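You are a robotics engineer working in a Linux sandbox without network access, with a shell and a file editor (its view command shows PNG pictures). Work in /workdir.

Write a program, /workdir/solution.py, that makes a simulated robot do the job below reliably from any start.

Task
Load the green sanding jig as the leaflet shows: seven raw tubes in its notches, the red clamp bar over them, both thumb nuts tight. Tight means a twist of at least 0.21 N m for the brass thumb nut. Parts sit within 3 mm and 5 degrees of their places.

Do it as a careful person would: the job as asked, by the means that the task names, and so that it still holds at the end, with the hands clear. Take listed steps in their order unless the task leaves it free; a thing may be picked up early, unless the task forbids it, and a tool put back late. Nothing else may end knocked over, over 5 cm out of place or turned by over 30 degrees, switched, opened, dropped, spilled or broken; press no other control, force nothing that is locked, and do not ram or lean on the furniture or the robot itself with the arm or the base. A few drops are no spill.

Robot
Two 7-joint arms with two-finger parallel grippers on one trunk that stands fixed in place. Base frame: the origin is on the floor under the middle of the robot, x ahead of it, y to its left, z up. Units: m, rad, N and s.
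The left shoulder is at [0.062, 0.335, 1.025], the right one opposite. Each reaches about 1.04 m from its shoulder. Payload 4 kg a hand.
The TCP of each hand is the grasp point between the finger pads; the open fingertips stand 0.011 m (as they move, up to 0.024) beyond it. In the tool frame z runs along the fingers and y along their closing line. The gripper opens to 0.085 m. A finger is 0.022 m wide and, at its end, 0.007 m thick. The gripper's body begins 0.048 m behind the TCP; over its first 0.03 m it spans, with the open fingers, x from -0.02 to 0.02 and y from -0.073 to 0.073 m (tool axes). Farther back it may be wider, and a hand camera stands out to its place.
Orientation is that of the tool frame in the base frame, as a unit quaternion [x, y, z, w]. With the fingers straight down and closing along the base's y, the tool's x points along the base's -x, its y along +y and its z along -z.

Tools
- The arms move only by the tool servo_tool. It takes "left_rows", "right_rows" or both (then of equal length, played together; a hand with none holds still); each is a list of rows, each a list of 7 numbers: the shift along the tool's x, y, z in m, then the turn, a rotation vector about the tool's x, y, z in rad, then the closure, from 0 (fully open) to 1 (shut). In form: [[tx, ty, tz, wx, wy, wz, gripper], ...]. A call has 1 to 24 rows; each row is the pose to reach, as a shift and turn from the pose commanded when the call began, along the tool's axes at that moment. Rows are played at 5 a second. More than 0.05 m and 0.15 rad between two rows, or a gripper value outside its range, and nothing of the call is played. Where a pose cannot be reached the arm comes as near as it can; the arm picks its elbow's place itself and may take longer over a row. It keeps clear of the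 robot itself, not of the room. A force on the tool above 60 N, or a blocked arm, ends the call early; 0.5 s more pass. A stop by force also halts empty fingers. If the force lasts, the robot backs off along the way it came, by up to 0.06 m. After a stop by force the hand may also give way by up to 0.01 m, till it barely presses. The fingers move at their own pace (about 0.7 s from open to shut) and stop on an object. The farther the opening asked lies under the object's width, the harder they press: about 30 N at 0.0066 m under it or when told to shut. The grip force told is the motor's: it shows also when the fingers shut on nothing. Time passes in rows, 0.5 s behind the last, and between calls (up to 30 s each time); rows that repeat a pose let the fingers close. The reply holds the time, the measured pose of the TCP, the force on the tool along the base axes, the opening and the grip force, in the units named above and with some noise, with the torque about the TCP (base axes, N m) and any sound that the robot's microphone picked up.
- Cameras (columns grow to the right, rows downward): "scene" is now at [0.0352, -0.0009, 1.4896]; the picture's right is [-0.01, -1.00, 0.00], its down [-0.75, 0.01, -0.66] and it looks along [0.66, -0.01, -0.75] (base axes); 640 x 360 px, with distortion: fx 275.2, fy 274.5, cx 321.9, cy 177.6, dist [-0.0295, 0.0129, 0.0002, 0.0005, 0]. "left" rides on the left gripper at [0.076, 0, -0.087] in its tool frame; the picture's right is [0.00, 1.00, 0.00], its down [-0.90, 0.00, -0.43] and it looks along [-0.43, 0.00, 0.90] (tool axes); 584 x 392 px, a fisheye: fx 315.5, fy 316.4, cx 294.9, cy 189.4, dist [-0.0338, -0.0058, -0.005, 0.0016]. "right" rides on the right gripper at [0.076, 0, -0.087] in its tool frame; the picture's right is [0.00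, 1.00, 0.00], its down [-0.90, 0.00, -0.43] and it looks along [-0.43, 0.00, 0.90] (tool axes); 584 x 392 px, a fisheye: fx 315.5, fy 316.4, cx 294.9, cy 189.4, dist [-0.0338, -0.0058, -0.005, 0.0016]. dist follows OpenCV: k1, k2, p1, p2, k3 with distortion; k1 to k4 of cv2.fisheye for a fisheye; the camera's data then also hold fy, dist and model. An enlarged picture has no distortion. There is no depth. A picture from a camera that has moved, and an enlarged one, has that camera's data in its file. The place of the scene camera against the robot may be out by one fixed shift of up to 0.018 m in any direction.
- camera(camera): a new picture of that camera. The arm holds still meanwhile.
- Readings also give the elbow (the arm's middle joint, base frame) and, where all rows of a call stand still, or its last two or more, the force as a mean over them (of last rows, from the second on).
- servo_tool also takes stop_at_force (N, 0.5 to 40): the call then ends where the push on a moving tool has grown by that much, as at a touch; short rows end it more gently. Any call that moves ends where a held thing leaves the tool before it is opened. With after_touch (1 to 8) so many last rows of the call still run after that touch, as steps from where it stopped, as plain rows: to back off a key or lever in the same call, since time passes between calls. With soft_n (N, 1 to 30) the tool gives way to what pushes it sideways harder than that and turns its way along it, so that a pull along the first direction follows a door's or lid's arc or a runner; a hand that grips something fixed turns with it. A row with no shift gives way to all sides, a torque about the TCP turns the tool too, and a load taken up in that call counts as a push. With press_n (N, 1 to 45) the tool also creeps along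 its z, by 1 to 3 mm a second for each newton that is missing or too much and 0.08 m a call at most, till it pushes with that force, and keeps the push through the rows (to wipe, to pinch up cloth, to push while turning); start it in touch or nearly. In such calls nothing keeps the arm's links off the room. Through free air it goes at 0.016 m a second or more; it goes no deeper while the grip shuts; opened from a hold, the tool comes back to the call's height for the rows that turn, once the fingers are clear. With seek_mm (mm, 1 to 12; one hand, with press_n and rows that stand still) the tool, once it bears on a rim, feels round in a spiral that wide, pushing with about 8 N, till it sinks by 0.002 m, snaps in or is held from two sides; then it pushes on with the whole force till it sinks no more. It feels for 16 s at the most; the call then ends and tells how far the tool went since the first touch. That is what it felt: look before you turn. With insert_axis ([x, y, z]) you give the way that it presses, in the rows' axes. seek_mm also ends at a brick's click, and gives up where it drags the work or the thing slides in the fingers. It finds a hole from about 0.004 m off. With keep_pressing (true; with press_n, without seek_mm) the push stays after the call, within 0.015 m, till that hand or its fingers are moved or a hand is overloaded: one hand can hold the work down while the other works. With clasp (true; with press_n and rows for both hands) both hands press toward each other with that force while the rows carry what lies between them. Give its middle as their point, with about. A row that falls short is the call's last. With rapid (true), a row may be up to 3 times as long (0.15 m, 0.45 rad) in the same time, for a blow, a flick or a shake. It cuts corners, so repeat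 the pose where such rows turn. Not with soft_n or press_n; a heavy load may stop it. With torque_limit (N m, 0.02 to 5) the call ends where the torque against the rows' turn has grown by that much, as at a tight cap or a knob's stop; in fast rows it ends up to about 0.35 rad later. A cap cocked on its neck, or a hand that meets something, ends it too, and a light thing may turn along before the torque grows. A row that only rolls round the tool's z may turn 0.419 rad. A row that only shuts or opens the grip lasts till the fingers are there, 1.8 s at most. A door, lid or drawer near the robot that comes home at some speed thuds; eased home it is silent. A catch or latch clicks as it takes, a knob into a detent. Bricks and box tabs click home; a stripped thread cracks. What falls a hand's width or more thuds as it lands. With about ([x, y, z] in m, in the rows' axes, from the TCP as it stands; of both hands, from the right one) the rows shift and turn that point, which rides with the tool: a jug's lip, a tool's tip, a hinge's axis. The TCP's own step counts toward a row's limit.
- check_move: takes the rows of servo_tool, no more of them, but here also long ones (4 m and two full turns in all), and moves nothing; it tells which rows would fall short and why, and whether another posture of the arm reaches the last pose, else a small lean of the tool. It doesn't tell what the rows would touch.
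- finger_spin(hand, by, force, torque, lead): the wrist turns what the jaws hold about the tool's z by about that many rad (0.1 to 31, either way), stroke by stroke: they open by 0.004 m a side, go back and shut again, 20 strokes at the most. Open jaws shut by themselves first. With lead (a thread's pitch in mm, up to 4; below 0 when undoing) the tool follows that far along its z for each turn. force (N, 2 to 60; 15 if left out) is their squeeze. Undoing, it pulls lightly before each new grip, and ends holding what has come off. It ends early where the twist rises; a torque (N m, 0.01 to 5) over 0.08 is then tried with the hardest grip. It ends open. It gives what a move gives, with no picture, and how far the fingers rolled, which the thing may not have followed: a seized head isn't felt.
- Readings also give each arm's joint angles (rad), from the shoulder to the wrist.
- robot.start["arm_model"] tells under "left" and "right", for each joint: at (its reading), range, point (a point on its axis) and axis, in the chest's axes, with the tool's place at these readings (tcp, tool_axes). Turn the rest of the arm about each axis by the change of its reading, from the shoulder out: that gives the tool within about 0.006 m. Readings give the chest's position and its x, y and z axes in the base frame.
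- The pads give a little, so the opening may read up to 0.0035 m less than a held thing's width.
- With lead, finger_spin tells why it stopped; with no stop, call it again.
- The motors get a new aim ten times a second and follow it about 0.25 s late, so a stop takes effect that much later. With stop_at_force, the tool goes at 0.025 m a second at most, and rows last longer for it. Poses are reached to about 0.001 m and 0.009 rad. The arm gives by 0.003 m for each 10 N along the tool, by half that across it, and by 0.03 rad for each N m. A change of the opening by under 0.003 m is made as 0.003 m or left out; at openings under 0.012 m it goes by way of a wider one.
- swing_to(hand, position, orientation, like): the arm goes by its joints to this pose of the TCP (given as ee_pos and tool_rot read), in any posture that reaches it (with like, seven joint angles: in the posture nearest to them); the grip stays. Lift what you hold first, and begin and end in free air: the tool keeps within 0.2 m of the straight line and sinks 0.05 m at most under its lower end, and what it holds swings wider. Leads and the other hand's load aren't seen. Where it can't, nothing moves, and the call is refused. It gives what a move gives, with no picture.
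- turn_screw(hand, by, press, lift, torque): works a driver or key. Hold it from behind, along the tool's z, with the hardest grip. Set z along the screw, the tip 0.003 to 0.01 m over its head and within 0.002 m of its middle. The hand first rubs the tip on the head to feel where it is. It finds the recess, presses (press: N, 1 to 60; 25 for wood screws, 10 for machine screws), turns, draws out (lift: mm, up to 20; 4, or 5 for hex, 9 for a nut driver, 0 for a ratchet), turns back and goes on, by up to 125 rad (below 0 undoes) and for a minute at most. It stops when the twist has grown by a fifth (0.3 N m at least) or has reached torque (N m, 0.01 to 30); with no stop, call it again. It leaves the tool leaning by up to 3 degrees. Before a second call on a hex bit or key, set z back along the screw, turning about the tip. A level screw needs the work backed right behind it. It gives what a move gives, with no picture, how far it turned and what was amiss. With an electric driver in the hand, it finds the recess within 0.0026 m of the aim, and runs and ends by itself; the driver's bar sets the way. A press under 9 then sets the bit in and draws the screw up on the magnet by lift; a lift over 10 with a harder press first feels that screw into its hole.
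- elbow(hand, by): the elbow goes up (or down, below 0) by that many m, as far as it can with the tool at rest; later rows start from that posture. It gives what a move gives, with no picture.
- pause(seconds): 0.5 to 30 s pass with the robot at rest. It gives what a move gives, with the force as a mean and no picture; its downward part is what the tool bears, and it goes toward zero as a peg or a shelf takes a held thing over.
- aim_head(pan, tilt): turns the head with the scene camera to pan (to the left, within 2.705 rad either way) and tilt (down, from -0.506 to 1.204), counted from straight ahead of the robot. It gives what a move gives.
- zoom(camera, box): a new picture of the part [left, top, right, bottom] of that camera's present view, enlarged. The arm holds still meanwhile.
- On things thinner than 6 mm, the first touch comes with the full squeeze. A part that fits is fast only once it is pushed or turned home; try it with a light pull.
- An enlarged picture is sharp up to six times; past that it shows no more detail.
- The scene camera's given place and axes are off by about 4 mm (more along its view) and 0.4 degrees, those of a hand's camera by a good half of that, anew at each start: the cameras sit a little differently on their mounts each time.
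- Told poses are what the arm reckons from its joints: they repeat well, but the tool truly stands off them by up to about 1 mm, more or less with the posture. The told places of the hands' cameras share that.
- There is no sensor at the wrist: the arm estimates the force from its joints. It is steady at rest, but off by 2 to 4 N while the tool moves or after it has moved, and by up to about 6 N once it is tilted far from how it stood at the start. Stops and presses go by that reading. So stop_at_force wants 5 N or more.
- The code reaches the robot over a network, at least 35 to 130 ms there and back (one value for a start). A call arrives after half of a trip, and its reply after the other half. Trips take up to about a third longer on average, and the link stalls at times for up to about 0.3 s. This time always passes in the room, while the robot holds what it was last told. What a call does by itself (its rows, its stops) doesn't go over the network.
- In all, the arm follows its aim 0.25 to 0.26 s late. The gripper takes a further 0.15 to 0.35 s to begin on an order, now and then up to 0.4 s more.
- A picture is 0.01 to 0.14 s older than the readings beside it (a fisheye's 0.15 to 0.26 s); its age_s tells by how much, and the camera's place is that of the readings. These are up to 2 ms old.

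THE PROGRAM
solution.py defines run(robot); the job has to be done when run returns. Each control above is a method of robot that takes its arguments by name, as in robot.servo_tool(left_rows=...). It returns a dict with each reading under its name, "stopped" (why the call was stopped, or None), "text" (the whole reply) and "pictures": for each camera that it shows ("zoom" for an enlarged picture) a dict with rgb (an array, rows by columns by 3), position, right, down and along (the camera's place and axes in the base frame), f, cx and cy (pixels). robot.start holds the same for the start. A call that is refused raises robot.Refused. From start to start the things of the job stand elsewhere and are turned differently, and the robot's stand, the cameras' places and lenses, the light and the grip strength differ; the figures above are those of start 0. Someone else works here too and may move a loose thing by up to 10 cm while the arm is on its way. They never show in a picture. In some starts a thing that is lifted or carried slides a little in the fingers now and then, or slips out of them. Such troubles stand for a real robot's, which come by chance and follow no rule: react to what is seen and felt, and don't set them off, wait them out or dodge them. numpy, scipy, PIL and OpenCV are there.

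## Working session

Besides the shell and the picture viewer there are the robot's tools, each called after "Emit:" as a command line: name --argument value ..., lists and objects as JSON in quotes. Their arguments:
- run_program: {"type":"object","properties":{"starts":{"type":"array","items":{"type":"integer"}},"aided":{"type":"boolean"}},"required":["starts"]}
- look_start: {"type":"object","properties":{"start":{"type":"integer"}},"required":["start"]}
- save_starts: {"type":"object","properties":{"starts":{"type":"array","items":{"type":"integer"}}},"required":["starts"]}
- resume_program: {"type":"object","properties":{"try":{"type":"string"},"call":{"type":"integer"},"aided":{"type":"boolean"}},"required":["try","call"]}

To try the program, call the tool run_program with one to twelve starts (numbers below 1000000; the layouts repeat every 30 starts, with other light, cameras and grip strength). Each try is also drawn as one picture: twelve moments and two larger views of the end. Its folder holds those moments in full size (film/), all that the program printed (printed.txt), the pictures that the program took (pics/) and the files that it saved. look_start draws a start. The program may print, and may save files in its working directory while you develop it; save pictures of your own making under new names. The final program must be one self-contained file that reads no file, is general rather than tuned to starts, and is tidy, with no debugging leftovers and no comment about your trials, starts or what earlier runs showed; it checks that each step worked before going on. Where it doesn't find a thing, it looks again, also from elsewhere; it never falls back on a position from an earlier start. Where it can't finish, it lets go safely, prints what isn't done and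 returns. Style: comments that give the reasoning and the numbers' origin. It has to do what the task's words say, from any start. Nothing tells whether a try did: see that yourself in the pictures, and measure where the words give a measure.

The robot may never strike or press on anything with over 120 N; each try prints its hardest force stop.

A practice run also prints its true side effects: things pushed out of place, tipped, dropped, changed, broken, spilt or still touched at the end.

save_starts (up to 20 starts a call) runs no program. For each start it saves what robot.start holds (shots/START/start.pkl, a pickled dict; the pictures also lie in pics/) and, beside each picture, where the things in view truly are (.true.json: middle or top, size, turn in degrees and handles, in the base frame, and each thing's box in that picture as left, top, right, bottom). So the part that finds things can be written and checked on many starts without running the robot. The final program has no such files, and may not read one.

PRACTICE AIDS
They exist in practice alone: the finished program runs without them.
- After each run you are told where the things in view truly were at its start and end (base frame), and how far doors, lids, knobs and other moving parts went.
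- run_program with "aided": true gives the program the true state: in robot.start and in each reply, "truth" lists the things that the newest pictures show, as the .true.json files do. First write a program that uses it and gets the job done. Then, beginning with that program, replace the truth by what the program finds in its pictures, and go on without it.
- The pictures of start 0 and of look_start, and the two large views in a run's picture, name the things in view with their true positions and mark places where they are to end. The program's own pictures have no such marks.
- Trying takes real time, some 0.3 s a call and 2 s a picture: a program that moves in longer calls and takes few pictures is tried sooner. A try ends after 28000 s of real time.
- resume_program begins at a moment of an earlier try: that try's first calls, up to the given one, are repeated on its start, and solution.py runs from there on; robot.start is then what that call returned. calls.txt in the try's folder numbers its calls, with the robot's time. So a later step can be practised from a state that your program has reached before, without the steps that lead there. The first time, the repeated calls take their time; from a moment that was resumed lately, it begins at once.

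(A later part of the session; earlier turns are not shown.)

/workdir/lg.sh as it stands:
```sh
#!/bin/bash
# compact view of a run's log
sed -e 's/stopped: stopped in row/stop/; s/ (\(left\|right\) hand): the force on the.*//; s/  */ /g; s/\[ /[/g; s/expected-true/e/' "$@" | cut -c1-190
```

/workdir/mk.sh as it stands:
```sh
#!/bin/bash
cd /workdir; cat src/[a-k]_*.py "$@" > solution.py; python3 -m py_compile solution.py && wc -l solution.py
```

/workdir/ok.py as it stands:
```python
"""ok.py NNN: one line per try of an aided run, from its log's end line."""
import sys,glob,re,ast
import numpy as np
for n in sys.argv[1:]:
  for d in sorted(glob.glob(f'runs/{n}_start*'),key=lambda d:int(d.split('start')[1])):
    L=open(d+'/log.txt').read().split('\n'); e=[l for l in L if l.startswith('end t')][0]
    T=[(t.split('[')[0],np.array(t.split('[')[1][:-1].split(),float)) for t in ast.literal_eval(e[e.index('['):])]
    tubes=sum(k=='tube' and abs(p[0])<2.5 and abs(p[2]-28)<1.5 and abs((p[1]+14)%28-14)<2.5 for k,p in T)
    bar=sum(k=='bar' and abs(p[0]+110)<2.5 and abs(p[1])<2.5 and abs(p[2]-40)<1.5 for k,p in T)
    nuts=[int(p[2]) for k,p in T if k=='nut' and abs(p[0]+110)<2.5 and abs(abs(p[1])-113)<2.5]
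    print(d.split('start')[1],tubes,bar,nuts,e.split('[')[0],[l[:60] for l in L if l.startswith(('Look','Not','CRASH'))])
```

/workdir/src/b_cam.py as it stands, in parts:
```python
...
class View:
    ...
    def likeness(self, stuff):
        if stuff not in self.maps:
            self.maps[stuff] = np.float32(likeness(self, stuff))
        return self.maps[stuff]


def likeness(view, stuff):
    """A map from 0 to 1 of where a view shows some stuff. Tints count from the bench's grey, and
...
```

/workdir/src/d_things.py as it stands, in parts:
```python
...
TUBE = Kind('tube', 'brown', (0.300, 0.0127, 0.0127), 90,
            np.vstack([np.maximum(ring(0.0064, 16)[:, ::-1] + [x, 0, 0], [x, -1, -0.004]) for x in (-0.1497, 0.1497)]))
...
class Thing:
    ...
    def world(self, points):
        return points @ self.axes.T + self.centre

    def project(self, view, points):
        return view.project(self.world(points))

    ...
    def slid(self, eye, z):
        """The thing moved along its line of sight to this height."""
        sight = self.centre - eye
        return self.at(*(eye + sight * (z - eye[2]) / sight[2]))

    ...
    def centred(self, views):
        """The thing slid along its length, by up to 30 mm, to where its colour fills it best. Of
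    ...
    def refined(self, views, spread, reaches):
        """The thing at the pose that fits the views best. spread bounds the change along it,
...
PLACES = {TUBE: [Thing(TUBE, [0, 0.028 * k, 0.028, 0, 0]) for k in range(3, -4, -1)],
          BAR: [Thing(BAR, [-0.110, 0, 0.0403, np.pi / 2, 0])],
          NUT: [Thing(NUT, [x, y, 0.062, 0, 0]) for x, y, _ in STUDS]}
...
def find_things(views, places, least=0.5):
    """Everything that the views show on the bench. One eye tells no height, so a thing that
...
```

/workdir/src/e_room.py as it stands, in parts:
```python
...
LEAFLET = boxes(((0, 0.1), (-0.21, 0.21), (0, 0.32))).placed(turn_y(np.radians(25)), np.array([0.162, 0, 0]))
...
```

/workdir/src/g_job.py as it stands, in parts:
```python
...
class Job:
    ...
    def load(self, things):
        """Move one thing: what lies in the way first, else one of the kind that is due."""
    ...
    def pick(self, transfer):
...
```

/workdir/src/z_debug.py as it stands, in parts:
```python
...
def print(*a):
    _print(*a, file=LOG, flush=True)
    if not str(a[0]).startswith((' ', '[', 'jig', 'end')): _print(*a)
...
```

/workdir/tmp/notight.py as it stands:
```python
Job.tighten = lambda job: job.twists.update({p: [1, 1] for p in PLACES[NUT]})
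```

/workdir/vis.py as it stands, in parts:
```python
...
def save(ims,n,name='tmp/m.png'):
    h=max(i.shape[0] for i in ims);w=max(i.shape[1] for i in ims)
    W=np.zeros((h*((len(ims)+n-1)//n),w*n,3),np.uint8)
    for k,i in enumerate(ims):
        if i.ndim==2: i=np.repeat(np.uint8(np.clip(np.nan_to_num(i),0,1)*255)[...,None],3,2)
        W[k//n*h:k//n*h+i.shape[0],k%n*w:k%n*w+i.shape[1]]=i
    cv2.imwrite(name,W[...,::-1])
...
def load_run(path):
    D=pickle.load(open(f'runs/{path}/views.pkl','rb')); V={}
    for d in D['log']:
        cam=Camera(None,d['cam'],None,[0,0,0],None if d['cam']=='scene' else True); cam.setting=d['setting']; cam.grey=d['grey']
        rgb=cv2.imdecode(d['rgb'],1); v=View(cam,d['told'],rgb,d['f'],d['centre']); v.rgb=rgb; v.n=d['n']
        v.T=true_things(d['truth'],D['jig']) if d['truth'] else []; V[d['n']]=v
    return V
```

Emit:
resume_program --try "049_start445" --call 291 --aided true

```text
start 445: the program ran to its end; ended at 952 s after 184 calls; force stops 0; side effects: sj nut1 on the floor; picture: runs/052_start445/film.png
truly, at the start (base frame, m): raw tube middle [0.666, -0.371, 0.762], turned 0.0 degrees; raw tube middle [0.666, -0.34, 0.762], turned 0.0 degrees; raw tube middle [0.666, -0.309, 0.762], turned 0.0 degrees; raw tube middle [0.666, -0.278, 0.762], turned 0.0 degrees; raw tube middle [0.666, -0.247, 0.762], turned 0.0 degrees; raw tube middle [0.665, -0.216, 0.762], turned 0.0 degrees; raw tube middle [0.727, 0.056, 0.757], turned -71.0 degrees; red clamp bar middle [0.694, 0.153, 0.746], turned -5.0 degrees; brass thumb nut middle [0.62, 0.271, 0.748], turned 71.0 degrees; brass thumb nut middle [0.753, 0.218, 0.748], turned -95.0 degrees; long wooden cradle middle [0.666, -0.278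, 0.751], turned 0.0 degrees
truly, at the end (base frame, m): raw tube middle [0.685, -0.106, 0.768], turned 0.0 degrees; raw tube middle [0.685, -0.077, 0.768], turned 0.0 degrees; raw tube middle [0.686, -0.05, 0.768], turned 0.0 degrees; raw tube middle [0.685, -0.021, 0.768], turned 0.0 degrees; raw tube middle [0.686, 0.006, 0.768], turned 0.0 degrees; raw tube middle [0.686, 0.035, 0.768], turned 0.0 degrees; raw tube middle [0.686, 0.062, 0.768], turned 0.0 degrees; red clamp bar middle [0.576, -0.021, 0.781], turned -90.0 degrees; brass thumb nut middle [0.575, 0.091, 0.802], turned 72.0 degrees; brass thumb nut middle [0.862, 3.021, 0.014], turned 133.0 degrees; long wooden cradle middle [0.666, -0.278, 0.751], turned 0.0 degrees
Looking again: stopped in row 8 (left hand): the held thing left the tool
Looking again: no loose nut is to be seen
Looking again: no loose nut is to be seen
Looking again: no loose nut is to be seen
Not done, as go after go went wrong: 1 nut(s) not in place, the left nut not tight, the right nut not tight.
```

```bash
cd /workdir && ./lg.sh runs/052_start445/log.txt | grep -v nutx
```

```text
jig [685. -22. 740.] [-2.6 -9.4 -4.5] [-0.2 1.2 -1.5] [-0.1 -0. -1. ] t 651 0.65 0.59 0.61
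[45] t 651 survey ctttttttbn seated [1.8 1.6 2. 3.3 2.6 2.3 2. 1.1 1.5] moved []
 located nut[-70.6 130.1 8. 0. 0. ] err [0.4 -2.9 -8. ] h0 t125 -> ('[-1.4 -0.2 0.3] h0 t125', 'sup 0.00', 'p2199')
 [64] left along 1 tilt 0.00 beyond 17.5 open 33 h -3 roll 0.0 -> nut[-30. 170. 22. -0. 0.] roll 0.0 via 0
 [71] carried gap 16.1 e no truth
 put e no truth
[80] t 728 survey cbnnttttttt seated [1. 1.3 0. 0. 0. 0. 0. 0. 0. ] moved ['nut[-30. 170. 14. 180. 0.]']
 located nut[-29.2 164.1 8. 0. 0. ] err [0.8 -5.9 -6. ] h0 t90 -> ('[-1. 0.6 0.3] h0 t90', 'sup 0.00', 'p1571')
 [85] left along 0 tilt 1.32 beyond 19.5 open 46 h -92 roll 0.0 -> nut[-30. 250. 12.9 90. -28.6] roll 0.0 via 0
 [89] stop 8 (left hand): the held thing left the tool; the commanded p
Looking again: stopped in row 8 (left hand): the held thing left the tool
 [90] MOVED nut[-4. 251. 14. 40. 0.] -> nut[96. 334. 14. -140. 0.] hand 103 -> 103
 [91] ['heard: thud']
 [92] ['heard: thud, thud']
[96] t 763 survey cbnttttttt seated [1. 1.3 0. 0. 0. 0. 0. 0. 0. ] moved []
Looking again: no loose nut is to be seen
[126] t 822 survey cbnttttttt seated [1.1 1.3 0. 0. 0. 0. 0. 0. 0. ] moved []
Looking again: no loose nut is to be seen
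[156] t 887 survey cbnttttttt seated [1. 1.3 0. 0. 0. 0. 0. 0. 0. ] moved []
Looking again: no loose nut is to be seen
Not done, as go after go went wrong: 1 nut(s) not in place, the left nut not tight, the right nut not tight.
end t 952 real 435 ['tube[0. -84. 28. 0. 0.]', 'tube[0. -55. 28. 0. 0.]', 'tube[1. -28. 28. 0. 0.]', 'tube[0. 1. 28. 0. 0.]', 'tube[1. 28. 28. 0. 0.]', 'tube[1. 57. 28. 0. 0.]', 'tube[1. 84.
```

```bash
cd /workdir && cat >> ok.py <<'E'
    import pickle
    V=pickle.load(open(d+'/views.pkl','rb'))
    lf=[(np.array(t['centre'])-V['jig'],t['yaw']) for v in V['log'] for t in v['truth'] or [] if t['name']=='leaflet']
    if lf and (np.abs(lf[-1][0][:2]-[0.234,0]).max()>0.003 or abs(lf[-1][1]+90)>1): print('   LEAFLET',lf[-1])
    if not lf: print('   leaflet not seen')
E
./mk.sh src/z_debug.py tmp/notight.py
```

```text
1585 solution.py
```

Emit:
run_program --starts '[460,461,462,463,464,465,466,467,468,471,473,474]' --aided true

```text
start 460: the program ran to its end; ended at 459 s after 242 calls; force stops 0; side effects: none; picture: runs/053_start460/film.png
truly, at the start (base frame, m): raw tube middle [0.679, -0.334, 0.762], turned 3.0 degrees; raw tube middle [0.677, -0.303, 0.762], turned 3.0 degrees; raw tube middle [0.676, -0.272, 0.762], turned 3.0 degrees; raw tube middle [0.758, -0.237, 0.762], turned 2.0 degrees; raw tube middle [0.673, -0.21, 0.762], turned 3.0 degrees; raw tube middle [0.671, -0.179, 0.762], turned 3.0 degrees; raw tube middle [0.646, 0.018, 0.756], turned 82.0 degrees; red clamp bar middle [0.639, 0.232, 0.746], turned -8.0 degrees; brass thumb nut middle [0.714, 0.308, 0.748], turned -6.0 degrees; brass thumb nut middle [0.789, 0.299, 0.748], turned -153.0 degrees; long wooden cradle middle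 [0.674, -0.241, 0.751], turned 3.0 degrees
truly, at the end (base frame, m): raw tube middle [0.685, -0.027, 0.768], turned 0.0 degrees; raw tube middle [0.686, 0.0, 0.768], turned 0.0 degrees; raw tube middle [0.685, 0.057, 0.768], turned 0.0 degrees; raw tube middle [0.685, -0.056, 0.768], turned 0.0 degrees; raw tube middle [0.685, 0.028, 0.768], turned 0.0 degrees; raw tube middle [0.685, 0.084, 0.768], turned 0.0 degrees; raw tube middle [0.684, 0.113, 0.768], turned -180.0 degrees; red clamp bar middle [0.575, 0.028, 0.78], turned -90.0 degrees; brass thumb nut middle [0.575, 0.141, 0.802], turned -30.0 degrees; brass thumb nut middle [0.575, -0.085, 0.802], turned 162.0 degrees; long wooden cradle middle [0.674, -0.241, 0.751], turned 3.0 degrees
Done: the jig is loaded and both nuts are tight.

start 461: the program ran to its end; ended at 506 s after 281 calls; force stops 0; side effects: none; picture: runs/053_start461/film.png
truly, at the start (base frame, m): raw tube middle [0.685, -0.273, 0.762], turned 0.0 degrees; raw tube middle [0.685, -0.242, 0.762], turned 0.0 degrees; raw tube middle [0.685, -0.211, 0.762], turned 0.0 degrees; raw tube middle [0.645, -0.149, 0.762], turned 180.0 degrees; raw tube middle [0.733, 0.164, 0.758], turned -74.0 degrees; raw tube middle [0.685, -0.118, 0.762], turned 0.0 degrees; raw tube middle [0.685, -0.087, 0.762], turned 0.0 degrees; red clamp bar middle [0.618, 0.262, 0.746], turned -17.0 degrees; brass thumb nut middle [0.562, 0.348, 0.748], turned -9.0 degrees; brass thumb nut middle [0.721, 0.352, 0.748], turned 100.0 degrees; long wooden cradle middle [0.685, -0.18, 0.751], turned 0.0 degrees
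truly, at the end (base frame, m): raw tube middle [0.685, 0.022, 0.768], turned 0.0 degrees; raw tube middle [0.685, 0.05, 0.768], turned 0.0 degrees; raw tube middle [0.685, 0.078, 0.768], turned 0.0 degrees; raw tube middle [0.684, -0.006, 0.768], turned 180.0 degrees; raw tube middle [0.685, 0.162, 0.768], turned 0.0 degrees; raw tube middle [0.684, 0.106, 0.768], turned 0.0 degrees; raw tube middle [0.685, 0.134, 0.768], turned 0.0 degrees; red clamp bar middle [0.575, 0.079, 0.78], turned -90.0 degrees; brass thumb nut middle [0.575, 0.191, 0.802], turned -32.0 degrees; brass thumb nut middle [0.575, -0.035, 0.802], turned 56.0 degrees; long wooden cradle middle [0.685, -0.18, 0.751], turned 0.0 degrees
Looking again: the tube is not where it was seen
Looking again: the tube is not where it was seen
Looking again: the tube is not where it was seen
Looking again: the tube is not where it was seen
Looking again: the tube is not where it was seen
Done: the jig is loaded and both nuts are tight.

start 462: the program ran to its end; ended at 452 s after 237 calls; force stops 0; side effects: none; picture: runs/053_start462/film.png
truly, at the start (base frame, m): raw tube middle [0.676, -0.236, 0.762], turned 2.0 degrees; raw tube middle [0.675, -0.205, 0.762], turned 2.0 degrees; raw tube middle [0.674, -0.174, 0.762], turned 2.0 degrees; raw tube middle [0.672, -0.143, 0.762], turned 2.0 degrees; raw tube middle [0.671, -0.112, 0.762], turned 2.0 degrees; raw tube middle [0.67, -0.081, 0.762], turned 2.0 degrees; raw tube middle [0.739, 0.18, 0.759], turned -60.0 degrees; red clamp bar middle [0.757, 0.311, 0.746], turned 0.0 degrees; brass thumb nut middle [0.649, 0.425, 0.748], turned -64.0 degrees; brass thumb nut middle [0.835, 0.371, 0.748], turned 141.0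 degrees
truly, at the end (base frame, m): raw tube middle [0.735, 0.044, 0.768], turned 0.0 degrees; raw tube middle [0.735, 0.073, 0.768], turned 0.0 degrees; raw tube middle [0.734, 0.101, 0.768], turned 0.0 degrees; raw tube middle [0.734, 0.128, 0.768], turned 0.0 degrees; raw tube middle [0.734, 0.156, 0.768], turned 0.0 degrees; raw tube middle [0.735, 0.185, 0.768], turned 0.0 degrees; raw tube middle [0.735, 0.213, 0.768], turned 0.0 degrees; red clamp bar middle [0.625, 0.128, 0.78], turned -90.0 degrees; brass thumb nut middle [0.625, 0.015, 0.802], turned -85.0 degrees; brass thumb nut middle [0.625, 0.241, 0.802], turned 140.0 degrees; long wooden cradle middle [0.672, -0.143, 0.751], turned 2.0 degrees
Done: the jig is loaded and both nuts are tight.

start 463: the program ran to its end; ended at 462 s after 241 calls; force stops 0; side effects: none; picture: runs/053_start463/film.png
truly, at the start (base frame, m): raw tube middle [0.685, -0.323, 0.762], turned 0.0 degrees; raw tube middle [0.685, -0.292, 0.762], turned 0.0 degrees; raw tube middle [0.685, -0.261, 0.762], turned 0.0 degrees; raw tube middle [0.685, -0.23, 0.762], turned 0.0 degrees; raw tube middle [0.685, -0.199, 0.762], turned 0.0 degrees; raw tube middle [0.685, -0.168, 0.762], turned 0.0 degrees; raw tube middle [0.65, 0.098, 0.757], turned 74.0 degrees; red clamp bar middle [0.654, 0.196, 0.746], turned -178.0 degrees; brass thumb nut middle [0.793, 0.277, 0.748], turned 116.0 degrees; brass thumb nut middle [0.725, 0.31, 0.748], turned -32.0 degrees; long wooden cradle middle [0.685, -0.23, 0.751], turned 0.0 degrees
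truly, at the end (base frame, m): raw tube middle [0.685, -0.056, 0.768], turned 0.0 degrees; raw tube middle [0.685, -0.028, 0.768], turned 0.0 degrees; raw tube middle [0.685, 0.001, 0.768], turned 0.0 degrees; raw tube middle [0.685, 0.028, 0.768], turned 0.0 degrees; raw tube middle [0.685, 0.057, 0.768], turned 0.0 degrees; raw tube middle [0.685, 0.085, 0.768], turned 0.0 degrees; raw tube middle [0.686, 0.113, 0.768], turned 180.0 degrees; red clamp bar middle [0.575, 0.029, 0.78], turned 90.0 degrees; brass thumb nut middle [0.575, -0.085, 0.802], turned 70.0 degrees; brass thumb nut middle [0.575, 0.141, 0.802], turned -54.0 degrees; long wooden cradle middle [0.685, -0.23, 0.751], turned 0.0 degrees
Done: the jig is loaded and both nuts are tight.

start 464: the program ran to its end; ended at 442 s after 237 calls; force stops 0; side effects: none; picture: runs/053_start464/film.png
truly, at the start (base frame, m): raw tube middle [0.717, -0.38, 0.762], turned -2.0 degrees; raw tube middle [0.718, -0.349, 0.762], turned -2.0 degrees; raw tube middle [0.719, -0.318, 0.762], turned -2.0 degrees; raw tube middle [0.72, -0.287, 0.762], turned -2.0 degrees; raw tube middle [0.677, 0.017, 0.757], turned 114.0 degrees; raw tube middle [0.722, -0.225, 0.762], turned -2.0 degrees; raw tube middle [0.723, -0.194, 0.762], turned -2.0 degrees; red clamp bar middle [0.743, 0.153, 0.746], turned 1.0 degrees; brass thumb nut middle [0.639, 0.258, 0.748], turned 176.0 degrees; brass thumb nut middle [0.735, 0.234, 0.748], turned 164.0 degrees; long wooden cradle middle [0.72, -0.287, 0.751], turned -2.0 degrees
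truly, at the end (base frame, m): raw tube middle [0.736, -0.106, 0.768], turned 0.0 degrees; raw tube middle [0.736, -0.078, 0.768], turned 0.0 degrees; raw tube middle [0.734, -0.049, 0.768], turned 0.0 degrees; raw tube middle [0.735, -0.021, 0.768], turned 0.0 degrees; raw tube middle [0.736, 0.062, 0.768], turned -180.0 degrees; raw tube middle [0.734, 0.007, 0.768], turned 0.0 degrees; raw tube middle [0.736, 0.034, 0.768], turned 0.0 degrees; red clamp bar middle [0.626, -0.022, 0.78], turned -90.0 degrees; brass thumb nut middle [0.625, -0.135, 0.802], turned 108.0 degrees; brass thumb nut middle [0.625, 0.091, 0.802], turned 141.0 degrees; long wooden cradle middle [0.72, -0.288, 0.751], turned -2.0 degrees
Done: the jig is loaded and both nuts are tight.

start 465: the program ran to its end; ended at 474 s after 254 calls; force stops 0; side effects: none; picture: runs/053_start465/film.png
truly, at the start (base frame, m): raw tube middle [0.628, -0.327, 0.762], turned 1.0 degrees; raw tube middle [0.628, -0.296, 0.762], turned 1.0 degrees; raw tube middle [0.628, -0.265, 0.762], turned 1.0 degrees; raw tube middle [0.627, -0.234, 0.762], turned 1.0 degrees; raw tube middle [0.627, -0.203, 0.762], turned 1.0 degrees; raw tube middle [0.627, -0.172, 0.762], turned 1.0 degrees; raw tube middle [0.626, -0.141, 0.762], turned 1.0 degrees; red clamp bar middle [0.687, 0.23, 0.746], turned -16.0 degrees; brass thumb nut middle [0.74, 0.337, 0.748], turned -44.0 degrees; brass thumb nut middle [0.549, 0.311, 0.748], turned -66.0 degrees; long wooden cradle middle [0.627, -0.234, 0.751], turned 1.0 degrees
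truly, at the end (base frame, m): raw tube middle [0.686, -0.056, 0.768], turned 0.0 degrees; raw tube middle [0.686, -0.028, 0.768], turned 0.0 degrees; raw tube middle [0.686, 0.001, 0.768], turned 0.0 degrees; raw tube middle [0.686, 0.028, 0.768], turned 0.0 degrees; raw tube middle [0.685, 0.056, 0.768], turned 0.0 degrees; raw tube middle [0.686, 0.084, 0.768], turned 0.0 degrees; raw tube middle [0.685, 0.113, 0.768], turned 0.0 degrees; red clamp bar middle [0.576, 0.028, 0.781], turned -90.0 degrees; brass thumb nut middle [0.575, -0.085, 0.802], turned -89.0 degrees; brass thumb nut middle [0.575, 0.141, 0.802], turned -93.0 degrees; long wooden cradle middle [0.627, -0.234, 0.751], turned 1.0 degrees
Looking again: stopped in row 8 (left hand): the held thing left the tool
Done: the jig is loaded and both nuts are tight.

start 466: the program ran to its end; ended at 456 s after 238 calls; force stops 0; side effects: none; picture: runs/053_start466/film.png
truly, at the start (base frame, m): raw tube middle [0.763, -0.307, 0.746], turned 4.0 degrees; raw tube middle [0.675, -0.251, 0.762], turned 1.0 degrees; raw tube middle [0.674, -0.22, 0.762], turned 1.0 degrees; raw tube middle [0.673, -0.189, 0.762], turned 1.0 degrees; raw tube middle [0.672, -0.158, 0.762], turned 1.0 degrees; raw tube middle [0.672, -0.127, 0.762], turned 1.0 degrees; raw tube middle [0.671, -0.096, 0.762], turned 1.0 degrees; red clamp bar middle [0.629, 0.291, 0.746], turned -3.0 degrees; brass thumb nut middle [0.664, 0.349, 0.748], turned 99.0 degrees; brass thumb nut middle [0.544, 0.376, 0.748], turned 58.0 degrees; long wooden cradle middle [0.673, -0.189, 0.751], turned 1.0 degrees
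truly, at the end (base frame, m): raw tube middle [0.686, -0.006, 0.768], turned 0.0 degrees; raw tube middle [0.685, 0.021, 0.768], turned 0.0 degrees; raw tube middle [0.685, 0.05, 0.768], turned 0.0 degrees; raw tube middle [0.685, 0.079, 0.768], turned 0.0 degrees; raw tube middle [0.685, 0.106, 0.768], turned 0.0 degrees; raw tube middle [0.685, 0.135, 0.768], turned 0.0 degrees; raw tube middle [0.685, 0.163, 0.768], turned 0.0 degrees; red clamp bar middle [0.575, 0.077, 0.78], turned -90.0 degrees; brass thumb nut middle [0.575, 0.191, 0.802], turned 79.0 degrees; brass thumb nut middle [0.575, -0.035, 0.802], turned 131.0 degrees; long wooden cradle middle [0.673, -0.189, 0.751], turned 1.0 degrees
Done: the jig is loaded and both nuts are tight.

start 467: the program ran to its end; ended at 438 s after 237 calls; force stops 0; side effects: none; picture: runs/053_start467/film.png
truly, at the start (base frame, m): raw tube middle [0.663, -0.327, 0.762], turned -2.0 degrees; raw tube middle [0.664, -0.296, 0.762], turned -2.0 degrees; raw tube middle [0.67, 0.002, 0.756], turned 48.0 degrees; raw tube middle [0.666, -0.234, 0.762], turned -2.0 degrees; raw tube middle [0.667, -0.203, 0.762], turned -2.0 degrees; raw tube middle [0.668, -0.172, 0.762], turned -2.0 degrees; raw tube middle [0.669, -0.141, 0.762], turned -2.0 degrees; red clamp bar middle [0.705, 0.202, 0.746], turned -1.0 degrees; brass thumb nut middle [0.67, 0.29, 0.748], turned 23.0 degrees; brass thumb nut middle [0.724, 0.344, 0.748], turned 147.0 degrees; long wooden cradle middle [0.666, -0.234, 0.751], turned -2.0 degrees
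truly, at the end (base frame, m): raw tube middle [0.685, -0.056, 0.768], turned 0.0 degrees; raw tube middle [0.686, -0.028, 0.768], turned 0.0 degrees; raw tube middle [0.685, 0.112, 0.768], turned 0.0 degrees; raw tube middle [0.685, 0.001, 0.768], turned 0.0 degrees; raw tube middle [0.685, 0.029, 0.768], turned 0.0 degrees; raw tube middle [0.686, 0.057, 0.768], turned 0.0 degrees; raw tube middle [0.686, 0.085, 0.768], turned 0.0 degrees; red clamp bar middle [0.576, 0.028, 0.78], turned -90.0 degrees; brass thumb nut middle [0.575, 0.141, 0.802], turned 0.0 degrees; brass thumb nut middle [0.575, -0.085, 0.802], turned 101.0 degrees; long wooden cradle middle [0.666, -0.234, 0.751], turned -2.0 degrees
Done: the jig is loaded and both nuts are tight.

start 468: the program ran to its end; ended at 450 s after 236 calls; force stops 0; side effects: none; picture: runs/053_start468/film.png
truly, at the start (base frame, m): raw tube middle [0.686, -0.33, 0.762], turned 2.0 degrees; raw tube middle [0.685, -0.299, 0.762], turned 2.0 degrees; raw tube middle [0.684, -0.268, 0.762], turned 2.0 degrees; raw tube middle [0.682, -0.237, 0.762], turned 2.0 degrees; raw tube middle [0.681, -0.206, 0.762], turned 2.0 degrees; raw tube middle [0.65, 0.098, 0.757], turned -46.0 degrees; raw tube middle [0.636, -0.147, 0.762], turned -177.0 degrees; red clamp bar middle [0.651, 0.199, 0.746], turned 1.0 degrees; brass thumb nut middle [0.693, 0.255, 0.748], turned -115.0 degrees; brass thumb nut middle [0.608, 0.252, 0.748], turned 122.0 degrees; long wooden cradle middle [0.682, -0.237, 0.751], turned 2.0 degrees
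truly, at the end (base frame, m): raw tube middle [0.684, -0.056, 0.768], turned 0.0 degrees; raw tube middle [0.685, -0.027, 0.768], turned 0.0 degrees; raw tube middle [0.685, 0.0, 0.768], turned 0.0 degrees; raw tube middle [0.684, 0.028, 0.768], turned 0.0 degrees; raw tube middle [0.685, 0.056, 0.768], turned 0.0 degrees; raw tube middle [0.685, 0.113, 0.768], turned 0.0 degrees; raw tube middle [0.685, 0.085, 0.768], turned 180.0 degrees; red clamp bar middle [0.575, 0.028, 0.78], turned -90.0 degrees; brass thumb nut middle [0.575, -0.085, 0.802], turned -160.0 degrees; brass thumb nut middle [0.575, 0.141, 0.802], turned 99.0 degrees; long wooden cradle middle [0.682, -0.237, 0.751], turned 3.0 degrees
Done: the jig is loaded and both nuts are tight.

start 471: the program ran to its end; ended at 502 s after 256 calls; force stops 0; side effects: none; picture: runs/053_start471/film.png
truly, at the start (base frame, m): raw tube middle [0.685, -0.373, 0.762], turned 0.0 degrees; raw tube middle [0.685, -0.342, 0.762], turned 0.0 degrees; raw tube middle [0.685, -0.311, 0.762], turned 0.0 degrees; raw tube middle [0.685, -0.28, 0.762], turned 0.0 degrees; raw tube middle [0.617, 0.005, 0.757], turned 85.0 degrees; raw tube middle [0.685, -0.218, 0.762], turned 0.0 degrees; raw tube middle [0.715, -0.019, 0.756], turned 79.0 degrees; red clamp bar middle [0.675, 0.158, 0.746], turned -2.0 degrees; brass thumb nut middle [0.571, 0.249, 0.748], turned -78.0 degrees; brass thumb nut middle [0.699, 0.219, 0.748], turned -117.0 degrees; long wooden cradle middle [0.685, -0.28, 0.751], turned 0.0 degrees
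truly, at the end (base frame, m): raw tube middle [0.685, -0.05, 0.768], turned 0.0 degrees; raw tube middle [0.685, -0.022, 0.768], turned 0.0 degrees; raw tube middle [0.686, 0.006, 0.768], turned 0.0 degrees; raw tube middle [0.684, 0.034, 0.768], turned 0.0 degrees; raw tube middle [0.685, -0.106, 0.768], turned 0.0 degrees; raw tube middle [0.685, -0.078, 0.768], turned 0.0 degrees; raw tube middle [0.685, 0.062, 0.768], turned 0.0 degrees; red clamp bar middle [0.575, -0.022, 0.78], turned -90.0 degrees; brass thumb nut middle [0.575, 0.091, 0.802], turned -100.0 degrees; brass thumb nut middle [0.575, -0.135, 0.802], turned -162.0 degrees; long wooden cradle middle [0.685, -0.28, 0.751], turned 0.0 degrees
Done: the jig is loaded and both nuts are tight.

start 473: the program ran to its end; ended at 819 s after 390 calls; force stops 0; side effects: none; picture: runs/053_start473/film.png
truly, at the start (base frame, m): raw tube middle [0.672, -0.375, 0.762], turned -1.0 degrees; raw tube middle [0.672, -0.344, 0.762], turned -1.0 degrees; raw tube middle [0.673, -0.313, 0.762], turned -1.0 degrees; raw tube middle [0.674, -0.282, 0.762], turned -1.0 degrees; raw tube middle [0.674, -0.251, 0.762], turned -1.0 degrees; raw tube middle [0.77, -0.017, 0.756], turned -91.0 degrees; raw tube middle [0.635, 0.069, 0.757], turned 120.0 degrees; red clamp bar middle [0.637, 0.172, 0.746], turned -4.0 degrees; brass thumb nut middle [0.662, 0.263, 0.748], turned 133.0 degrees; brass thumb nut middle [0.837, 0.239, 0.748], turned -22.0 degrees; long wooden cradle middle [0.674, -0.282, 0.751], turned -1.0 degrees; leaflet middle [0.919, -0.022, 0.885], turned -90.0 degrees
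truly, at the end (base frame, m): raw tube middle [0.685, -0.106, 0.768], turned 0.0 degrees; raw tube middle [0.685, -0.078, 0.768], turned 0.0 degrees; raw tube middle [0.685, -0.05, 0.768], turned 0.0 degrees; raw tube middle [0.684, -0.022, 0.768], turned 0.0 degrees; raw tube middle [0.685, 0.006, 0.768], turned 0.0 degrees; raw tube middle [0.686, 0.062, 0.768], turned -180.0 degrees; raw tube middle [0.685, 0.034, 0.768], turned 0.0 degrees; red clamp bar middle [0.575, -0.021, 0.781], turned -90.0 degrees; brass thumb nut middle [0.575, 0.091, 0.802], turned 112.0 degrees; brass thumb nut middle [0.905, 0.253, 0.748], turned -21.0 degrees; long wooden cradle middle [0.674, -0.283, 0.751], turned -1.0 degrees
Looking again: stopped in row 10 (right hand): the held thing left the tool
Looking again: the fingers do not hold the nut
Looking again: the nut is not where it was seen
Looking again: the nut is not where it was seen
Looking again: the nut is not where it was seen
Looking again: the nut is not where it was seen
Looking again: the nut is not where it was seen
Looking again: the nut is not where it was seen
Looking again: the nut is not where it was seen
Looking again: the nut is not where it was seen
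Looking again: the nut is not where it was seen
Looking again: there is no room to take the nut
Not done, as go after go went wrong: 1 nut(s) not in place, the left nut not tight, the right nut not tight.

start 474: the program ran to its end; ended at 499 s after 256 calls; force stops 0; side effects: none; picture: runs/053_start474/film.png
truly, at the start (base frame, m): raw tube middle [0.662, -0.438, 0.762], turned -2.0 degrees; raw tube middle [0.663, -0.407, 0.762], turned -2.0 degrees; raw tube middle [0.664, -0.376, 0.762], turned -2.0 degrees; raw tube middle [0.666, -0.345, 0.762], turned -2.0 degrees; raw tube middle [0.667, -0.314, 0.762], turned -2.0 degrees; raw tube middle [0.668, -0.283, 0.762], turned -2.0 degrees; raw tube middle [0.682, -0.221, 0.746], turned 2.0 degrees; red clamp bar middle [0.647, 0.094, 0.746], turned 1.0 degrees; brass thumb nut middle [0.728, 0.222, 0.748], turned 67.0 degrees; brass thumb nut middle [0.833, 0.17, 0.748], turned -2.0 degrees; long wooden cradle middle [0.666, -0.345, 0.751], turned -2.0 degrees; leaflet middle [0.919, -0.072, 0.885], turned -90.0 degrees
truly, at the end (base frame, m): raw tube middle [0.685, -0.128, 0.768], turned 0.0 degrees; raw tube middle [0.685, -0.1, 0.768], turned 0.0 degrees; raw tube middle [0.685, -0.072, 0.768], turned 0.0 degrees; raw tube middle [0.685, -0.043, 0.768], turned 0.0 degrees; raw tube middle [0.685, -0.015, 0.768], turned 0.0 degrees; raw tube middle [0.685, 0.012, 0.768], turned 0.0 degrees; raw tube middle [0.685, -0.156, 0.768], turned 0.0 degrees; red clamp bar middle [0.575, -0.072, 0.78], turned -90.0 degrees; brass thumb nut middle [0.575, -0.185, 0.802], turned 26.0 degrees; brass thumb nut middle [0.575, 0.041, 0.802], turned -22.0 degrees; long wooden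 cradle middle [0.666, -0.345, 0.751], turned -2.0 degrees
Looking again: stopped in row 6 (right hand): the held thing left the tool
Done: the jig is loaded and both nuts are tight.
```

```bash
cd /workdir && python3 ok.py 053 | cut -c1-300
```

```text
460 7 1 [62, 62] end t 457 real 651  []
461 7 1 [62, 62] end t 504 real 733  ['Looking again: the tube is not where it was seen', 'Looking again: the tube is not where it was seen', 'Looking again: the tube is not where it was seen', 'Looking again: the tube is not where it was seen', 'Looking again: the tube is not where it was seen']
462 7 1 [62, 62] end t 449 real 669  []
463 7 1 [62, 62] end t 460 real 659  []
464 7 1 [62, 62] end t 440 real 640  []
465 7 1 [62, 62] end t 472 real 695  ['Looking again: stopped in row 8 (left hand): the held thing ']
466 7 1 [62, 62] end t 453 real 662  []
467 7 1 [62, 62] end t 436 real 645  []
468 7 1 [62, 62] end t 447 real 657  []
471 7 1 [62, 62] end t 499 real 707  []
473 7 1 [62] end t 819 real 1090  ['Looking again: stopped in row 10 (right hand): the held thin', 'Looking again: the fingers do not hold the nut', 'Looking again: the nut is not where it was seen', 'Looking again: the nut is not where it was seen', 'Looking again: the nut is not where it was seen'
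474 7 1 [62, 62] end t 497 real 735  ['Looking again: stopped in row 6 (right hand): the held thing']
```

```bash
cd /workdir; ./lg.sh runs/053_start473/log.txt | awk '/located nut/{f=1} f' | grep -v "nutx\|end nut\|survey" | cut -c1-170 | head -40; echo; ./lg.sh runs/053_start461/log.txt | grep -B2 -A1 "Looking" | cut -c1-170 | head -30
```

```text
 located nut[-24.8 284.7 8. 0. 0. ] err [-1.8 -0.3 -0. ] h0 t0 -> ('[-0.2 -0.5 -0. ] h0 t0', 'sup 0.76', 'p0')
 [264] left along 0 tilt 0.00 beyond 19.5 open 40 h -0 roll 0.1 -> nut[-110. 113. 62. -22.5 0. ] roll 0.0 via 0
 [270] carried gap 27.6 e [1. -1. -2.] h0 t0
 [271] stop 15
 put e [0. 0. -0.] h0 t0
 located nut[149.4 260.7 8. 0. 0. ] err [-2.6 -0.3 -0. ] h0 t0 -> ('[-0. 0.5 -0. ] h0 t0', 'sup 0.82', 'p0')
 [282] left along 0 tilt 0.30 beyond 19.5 open 40 h 23 roll 0.0 -> nut[-110. -113. 62. -45. 0.] roll 0.0 via 3
 [284] MOVED nut[152. 261. 8. -22. 0.] -> nut[201. 271. 8. -22. 0.] hand 107 -> 59
 [285] MOVED nut[201. 271. 8. -22. 0.] -> nut[220. 275. 8. -21. 0.] hand 80 -> 57
Looking again: the fingers do not hold the nut
 located nut[216.1 274.3 8. 0. 0. ] err [-3.9 -0.7 -0. ] h0 t0 -> None
Looking again: the nut is not where it was seen
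 located nut[216.3 274.4 8. 0. 0. ] err [-3.7 -0.6 -0. ] h0 t0 -> None
Looking again: the nut is not where it was seen
 located nut[216.2 274.4 8. 0. 0. ] err [-3.8 -0.6 -0. ] h0 t0 -> None
Looking again: the nut is not where it was seen
 located nut[216.2 274.4 8. 0. 0. ] err [-3.8 -0.6 -0. ] h0 t0 -> None
Looking again: the nut is not where it was seen
 located nut[216.3 274.5 8. 0. 0. ] err [-3.7 -0.5 -0. ] h0 t0 -> None
Looking again: the nut is not where it was seen
 located nut[216.2 274.3 8. 0. 0. ] err [-3.8 -0.7 -0. ] h0 t0 -> None
Looking again: the nut is not where it was seen
 located nut[216.2 274.4 8. 0. 0. ] err [-3.8 -0.6 -0. ] h0 t0 -> None
Looking again: the nut is not where it was seen
 located nut[216.1 274.4 8. 0. 0. ] err [-3.9 -0.6 -0. ] h0 t0 -> None
Looking again: the nut is not where it was seen
 located nut[216.1 274.4 8. 0. 0. ] err [-3.9 -0.6 -0. ] h0 t0 -> None
Looking again: the nut is not where it was seen
 located nut[216.2 274.5 8. 0. 0. ] err [-3.8 -0.5 -0. ] h0 t0 -> ('[-1. 0.8 -0. ] h0 t0', 'sup 0.38', 'p0')
Looking again: there is no room to take the nut
Not done, as go after go went wrong: 1 nut(s) not in place, the left nut not tight, the right nut not tight.
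end t 819 real 1090 ['tube[0. -84. 28. 0. 0.]', 'tube[0. -56. 28. 0. 0.]', 'tube[0. -28. 28. 0. 0.]', 'tube[-1. 0. 28. 0. 0.]', 'tube[0. 28. 28. 0. 0.]', 'tube[1. 84. 28.

[100] t 175 survey ctttttttbnn seated [1.1 1. 0.9] moved ['tube[-1. 28. 28. 0. 0.]']
 located tube[-40.5 -227.1 22.1 -0.6 0. ] err [-0.5 -0.1 0.1] h7 t0 -> None
Looking again: the tube is not where it was seen
[109] t 189 survey ctttttttbnn seated [0.9 1.2 0.9] moved []
--
[166] t 299 survey ctttttttbnn seated [1.1 1.3 1. 1.1 0.7 1.1] moved ['tube[0. -56. 28. 0. 0.]']
 located tube[-40.5 -227.2 22.1 -0.5 0. ] err [-0.5 -0.2 0.1] h8 t0 -> None
Looking again: the tube is not where it was seen
[175] t 313 survey ctttttttbnn seated [1.2 1.2 0.9 1.1 0.4 1.1] moved []
 located tube[-40.7 -227.2 22.1 -0.6 0. ] err [-0.7 -0.2 0.1] h8 t0 -> None
Looking again: the tube is not where it was seen
[184] t 326 survey ctttttttbnn seated [1.1 0.9 1.3 1. 0.6 1.1] moved []
 located tube[-40.6 -227.1 22.1 -0.5 0. ] err [-0.6 -0.1 0.1] h8 t0 -> None
Looking again: the tube is not where it was seen
[193] t 340 survey ctttttttbnn seated [1. 1.1 0.9 1.1 0.8 1.1] moved []
 located tube[-40.7 -227.3 22.1 -0.5 0. ] err [-0.7 -0.3 0.1] h8 t0 -> None
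Looking again: the tube is not where it was seen
[202] t 354 survey ctttttttbnn seated [1. 0.9 1.1 1.1 0.7 1.1] moved []
```

```bash
cd /workdir && cat vis.py | head -50; python3 - <<'E'
import pickle,cv2,numpy as np
for s,ns in ((461,(100,110)),(461,(202,212)),(473,(288,300))):
    V=pickle.load(open(f'runs/053_start{s}/views.pkl','rb'))
    print(s,[(i,v['n'],v['cam']) for i,v in enumerate(V['log']) if ns[0]<=v['n']<=ns[1]])
E
```

```text
import glob,pickle,sys,time
exec(''.join(open(f).read() for f in sorted(glob.glob('src/[a-k]_*.py'))))
np.set_printoptions(suppress=True,linewidth=170,precision=2)
STARTS=[0,1,6,11,12,16,18,21,23,24,27,29]
def load(s,run='016'):
    D=pickle.load(open(f'runs/{run}_start{s}/collect.pkl','rb'))
    cams={n:Camera(None,n,None,[0.7,0,0],None if n=='scene' else True) for n in('scene','left','right')}
    V=[]
    for d in D['log']:
        rgb=cv2.imdecode(d['rgb'],1); v=View(cams[d['cam']],d['told'],rgb,d['f'],d['centre']); v.tag=d['tag']; v.rgb=rgb; v.thing=d.get('thing'); v.truth=d['truth']; V.append(v)
    return D,cams,V
def draw(v,outlines,project,k=1):
    im=cv2.resize(np.uint8(255*(v.rgb/255.)**0.7),None,fx=k,fy=k,interpolation=cv2.INTER_CUBIC)
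    for o in outlines:
        if o.view is not v: continue
        for p,e,s,seen in zip(project(v,o.points),o.edge,o.strength,o.seen):
            if not seen: continue
            cv2.circle(im,tuple(np.int32((p+.5)*k)),1,(0,0,255),-1)
            if s>0: cv2.circle(im,tuple(np.int32((e+.5)*k)),1,(255,int(255*s),0),-1)
    return im
def save(ims,n,name='tmp/m.png'):
    h=max(i.shape[0] for i in ims);w=max(i.shape[1] for i in ims)
    W=np.zeros((h*((len(ims)+n-1)//n),w*n,3),np.uint8)
    for k,i in enumerate(ims):
        if i.ndim==2: i=np.repeat(np.uint8(np.clip(np.nan_to_num(i),0,1)*255)[...,None],3,2)
        W[k//n*h:k//n*h+i.shape[0],k%n*w:k%n*w+i.shape[1]]=i
    cv2.imwrite(name,W[...,::-1])
def calibrated(s,run='016',verbose=False):
    D,cams,V=load(s,run)
    if s%30 in(0,12): D['jig'][0]=0.735
    S=cams['scene']
    a=spot_jig(S,[V[0]],0.2,0.008,np.radians(np.arange(-12,13,4)))
    b=spot_jig(S,V[1:4],0.016,0.002,np.radians(np.arange(-3,3.1,1))); c0=S.jig.copy()
    D['out']={'scene':calibrate(S,V[1:4])}
    line=f'{s} {a:.2f} {b:.2f} {(c0-D["jig"])*1000} {(S.setting-np.r_[D["jig"],np.zeros(6)])*1000}'
    for n in('right','left'):
        vs=[v for v in V if v.camera.name==n and v.tag=='cal']
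        cams[n].setting[:3]=S.jig
        a=spot_jig(cams[n],vs,0.04,0.002)
        pl,mk=D['out'][n]=calibrate(cams[n],vs)
        m=np.concatenate([o.misses(Setting(cams[n].setting))[o.strength>0.5] for o in mk])
        e=(cams[n].setting-np.r_[D['jig'],np.zeros(6)])*1000
        line+=f'\n   {n[0]} {a:.2f} {e} n {len(m)} med {np.median(abs(m))*1000:.2f}'
    if verbose: print(line)
    return D,cams,V
KN={'raw tube':TUBE,'red clamp bar':BAR,'brass thumb nut':NUT,'long wooden cradle':CRADLE}
def true_things(truth,jig):
    out=[]
    for t in truth:
        if t['name'] in KN:
461 [(30, 100, 'scene'), (31, 103, 'right'), (32, 105, 'right'), (33, 108, 'scene'), (34, 109, 'scene')]
461 [(65, 202, 'scene'), (66, 205, 'right'), (67, 207, 'right'), (68, 211, 'scene')]
473 [(76, 291, 'scene'), (77, 292, 'scene'), (78, 295, 'right'), (79, 297, 'right')]
```

```bash
cd /workdir && sed -n '50,80p' vis.py; cat > t27.py <<'E'
from vis import *
ims=[]
for s,idx in ((461,(31,32)),(461,(66,67)),(473,(78,79))):
    D=pickle.load(open(f'runs/053_start{s}/views.pkl','rb'))
    for i in idx:
        d=D['log'][i]; im=cv2.imdecode(d['rgb'],1); ims.append(cv2.resize(im,(400,400)))
save(ims,3)
E
python3 t27.py
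```

```text
        if t['name'] in KN:
            c=np.array(t['centre'])-[jig[0],jig[1],0.74]
            if c[1]<0.4 and c[2]>-0.01: out.append(Thing(KN[t['name']],[*c,np.radians(t['yaw']),0]))
    return out
def diff(a,b):
    d=(a.centre-b.centre)@(b.axes if a.kind is not NUT else np.eye(3))
    return np.r_[d,wrap(a.heading-b.heading,np.pi) if a.kind is not NUT else 0,a.pitch]*1000
def crop(v,things,pt,r,k,stuff=None,size=None):
    im=np.uint8(255*(v.rgb/255.)**0.6) if stuff is None else np.repeat(np.uint8(255*v.likeness(stuff))[...,None],3,2)
    c=v.project(np.array(pt)); M=np.array([[k,0,(r-c[0])*k],[0,k,(r-c[1])*k]])
    im=cv2.warpAffine(im,M,(int(2*r*k),)*2,flags=cv2.INTER_CUBIC)
    for t,col in things:
        p=t.project(v,t.kind.corners)@M[:,:2].T+M[:,2]
        cv2.polylines(im,[np.int32(cv2.convexHull(np.float32(p))*16)],True,col,1,cv2.LINE_AA,4)
    return im
def load_run(path):
    D=pickle.load(open(f'runs/{path}/views.pkl','rb')); V={}
    for d in D['log']:
        cam=Camera(None,d['cam'],None,[0,0,0],None if d['cam']=='scene' else True); cam.setting=d['setting']; cam.grey=d['grey']
        rgb=cv2.imdecode(d['rgb'],1); v=View(cam,d['told'],rgb,d['f'],d['centre']); v.rgb=rgb; v.n=d['n']
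        v.T=true_things(d['truth'],D['jig']) if d['truth'] else []; V[d['n']]=v
    return V
```

View /workdir/tmp/m.png

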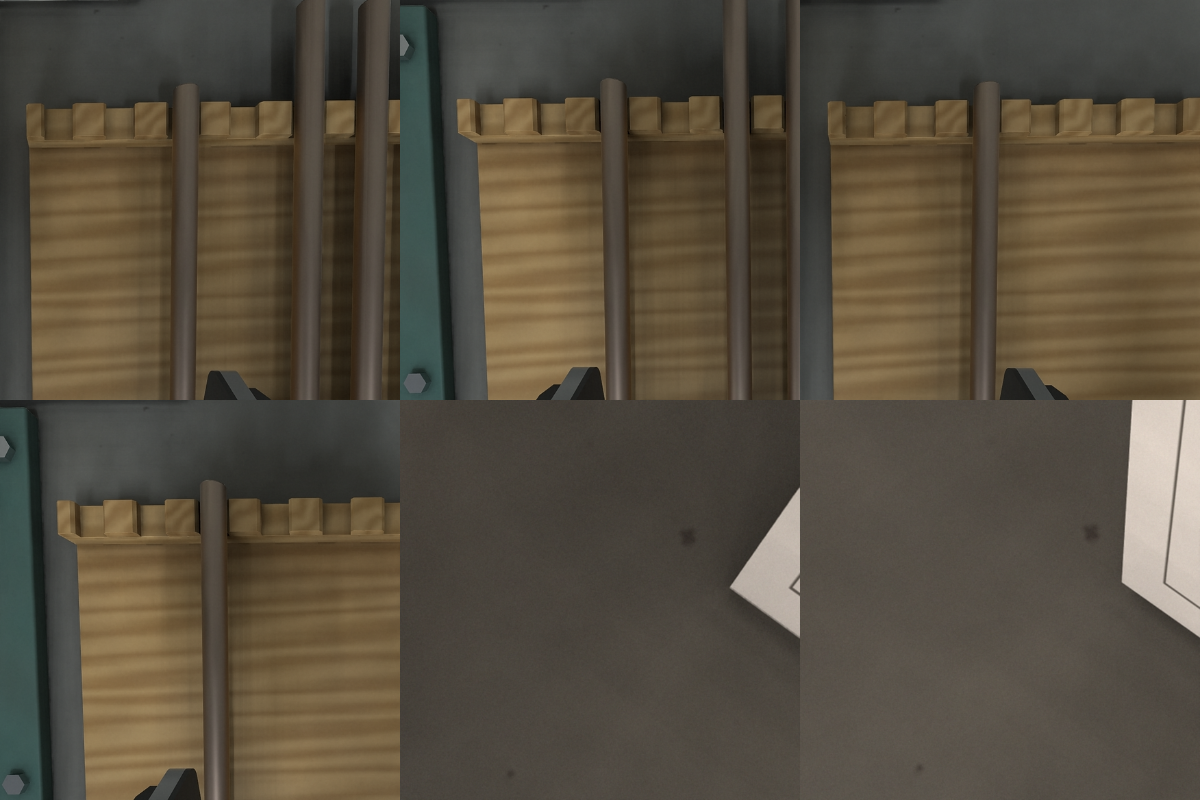

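```bash
cd /workdir && cat > t28.py <<'E'
from vis import *
V=load_run('053_start461')
ims=[]
for h,(a,b) in (((99,100),(103,105)),((201,202),(205,207))):
    things=find_things([V[h[0]],V[h[1]]],PLACES[TUBE])
    thing=min([t for t in things if t.kind is TUBE],key=lambda t:np.linalg.norm(t.centre-[-.04,-.227,.022]))
    views=[V[a],V[b]]
    for rise in (0,0.015):
        rough = thing.slid(thing.views[0].eye, thing.centre[2] + rise)
        r1 = rough.refined(thing.views + views, [0.01, 0.01, 0.01, 0.03, 0.04], (0.012, 0.008, 0.005)); r2=r1.centred(views)
        close = r2.refined(views, [0.005, 0.005, 0.005, 0.02, 0.02], (0.005, 0.003, 0.002))
        print(r1.pose*1000,r2.pose*1000,close.pose*1000,close.support)
    print(views[0].camera.grey, V[h[0]].camera.grey)
    for v in views:
        ims.append(cv2.resize(v.likeness('brown'),(400,400)))
        p=v.project(thing.world(np.array([[0.05,y,0.005] for y in (-0.02,-0.005,-0.003,0,0.003,0.005,0.02)])))
        print((v.pick(v.tint,p)-v.camera.grey).T, v.pick(v.log[...,1],p)-np.median(v.log[...,1]))
save(ims,4)
E
python3 t28.py
```

```text
[ -39.74 -226.97   23.07   -8.67   15.9 ] [ -39.74 -226.97   23.07   -8.67   15.9 ] [ -39.31 -226.86   21.97   -7.39   19.73] 0.2558139534883721
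[ -39.84 -226.96   23.21   -8.79   15.42] [ -39.84 -226.96   23.21   -8.79   15.42] [ -39.36 -226.72   22.13   -8.36   18.16] 0.20930232558139536
[-0.03  0.03] [0.06 0.06]
[[0.22 0.22 0.15 0.11 0.13 0.18 0.19]
 [0.36 0.3  0.11 0.09 0.11 0.17 0.31]] [ 0.13  0.   -0.1   0.09 -0.04 -0.15  0.26]
[[0.21 0.19 0.13 0.11 0.14 0.21 0.19]
 [0.33 0.19 0.09 0.07 0.13 0.27 0.32]] [ 0.11 -0.28 -0.07  0.11 -0.12 -0.19  0.43]
[ -39.89 -227.05   23.26   -9.38   13.72] [ -39.89 -227.05   23.26   -9.38   13.72] [ -39.62 -227.18   22.84   -7.78   17.32] 0.2558139534883721
[ -40.04 -227.05   23.24   -9.31   15.05] [ -40.04 -227.05   23.24   -9.31   15.05] [ -39.63 -227.13   22.68   -8.17   18.62] 0.27906976744186046
[-0.03  0.03] [0.06 0.06]
[[0.22 0.21 0.14 0.11 0.13 0.18 0.18]
 [0.36 0.29 0.11 0.08 0.11 0.18 0.31]] [ 0.11 -0.16 -0.18 -0.03 -0.19 -0.3   0.16]
[[0.2  0.18 0.13 0.11 0.15 0.22 0.18]
 [0.33 0.16 0.09 0.08 0.13 0.3  0.31]] [ 0.12 -0.31 -0.13  0.04 -0.2  -0.31  0.35]
```

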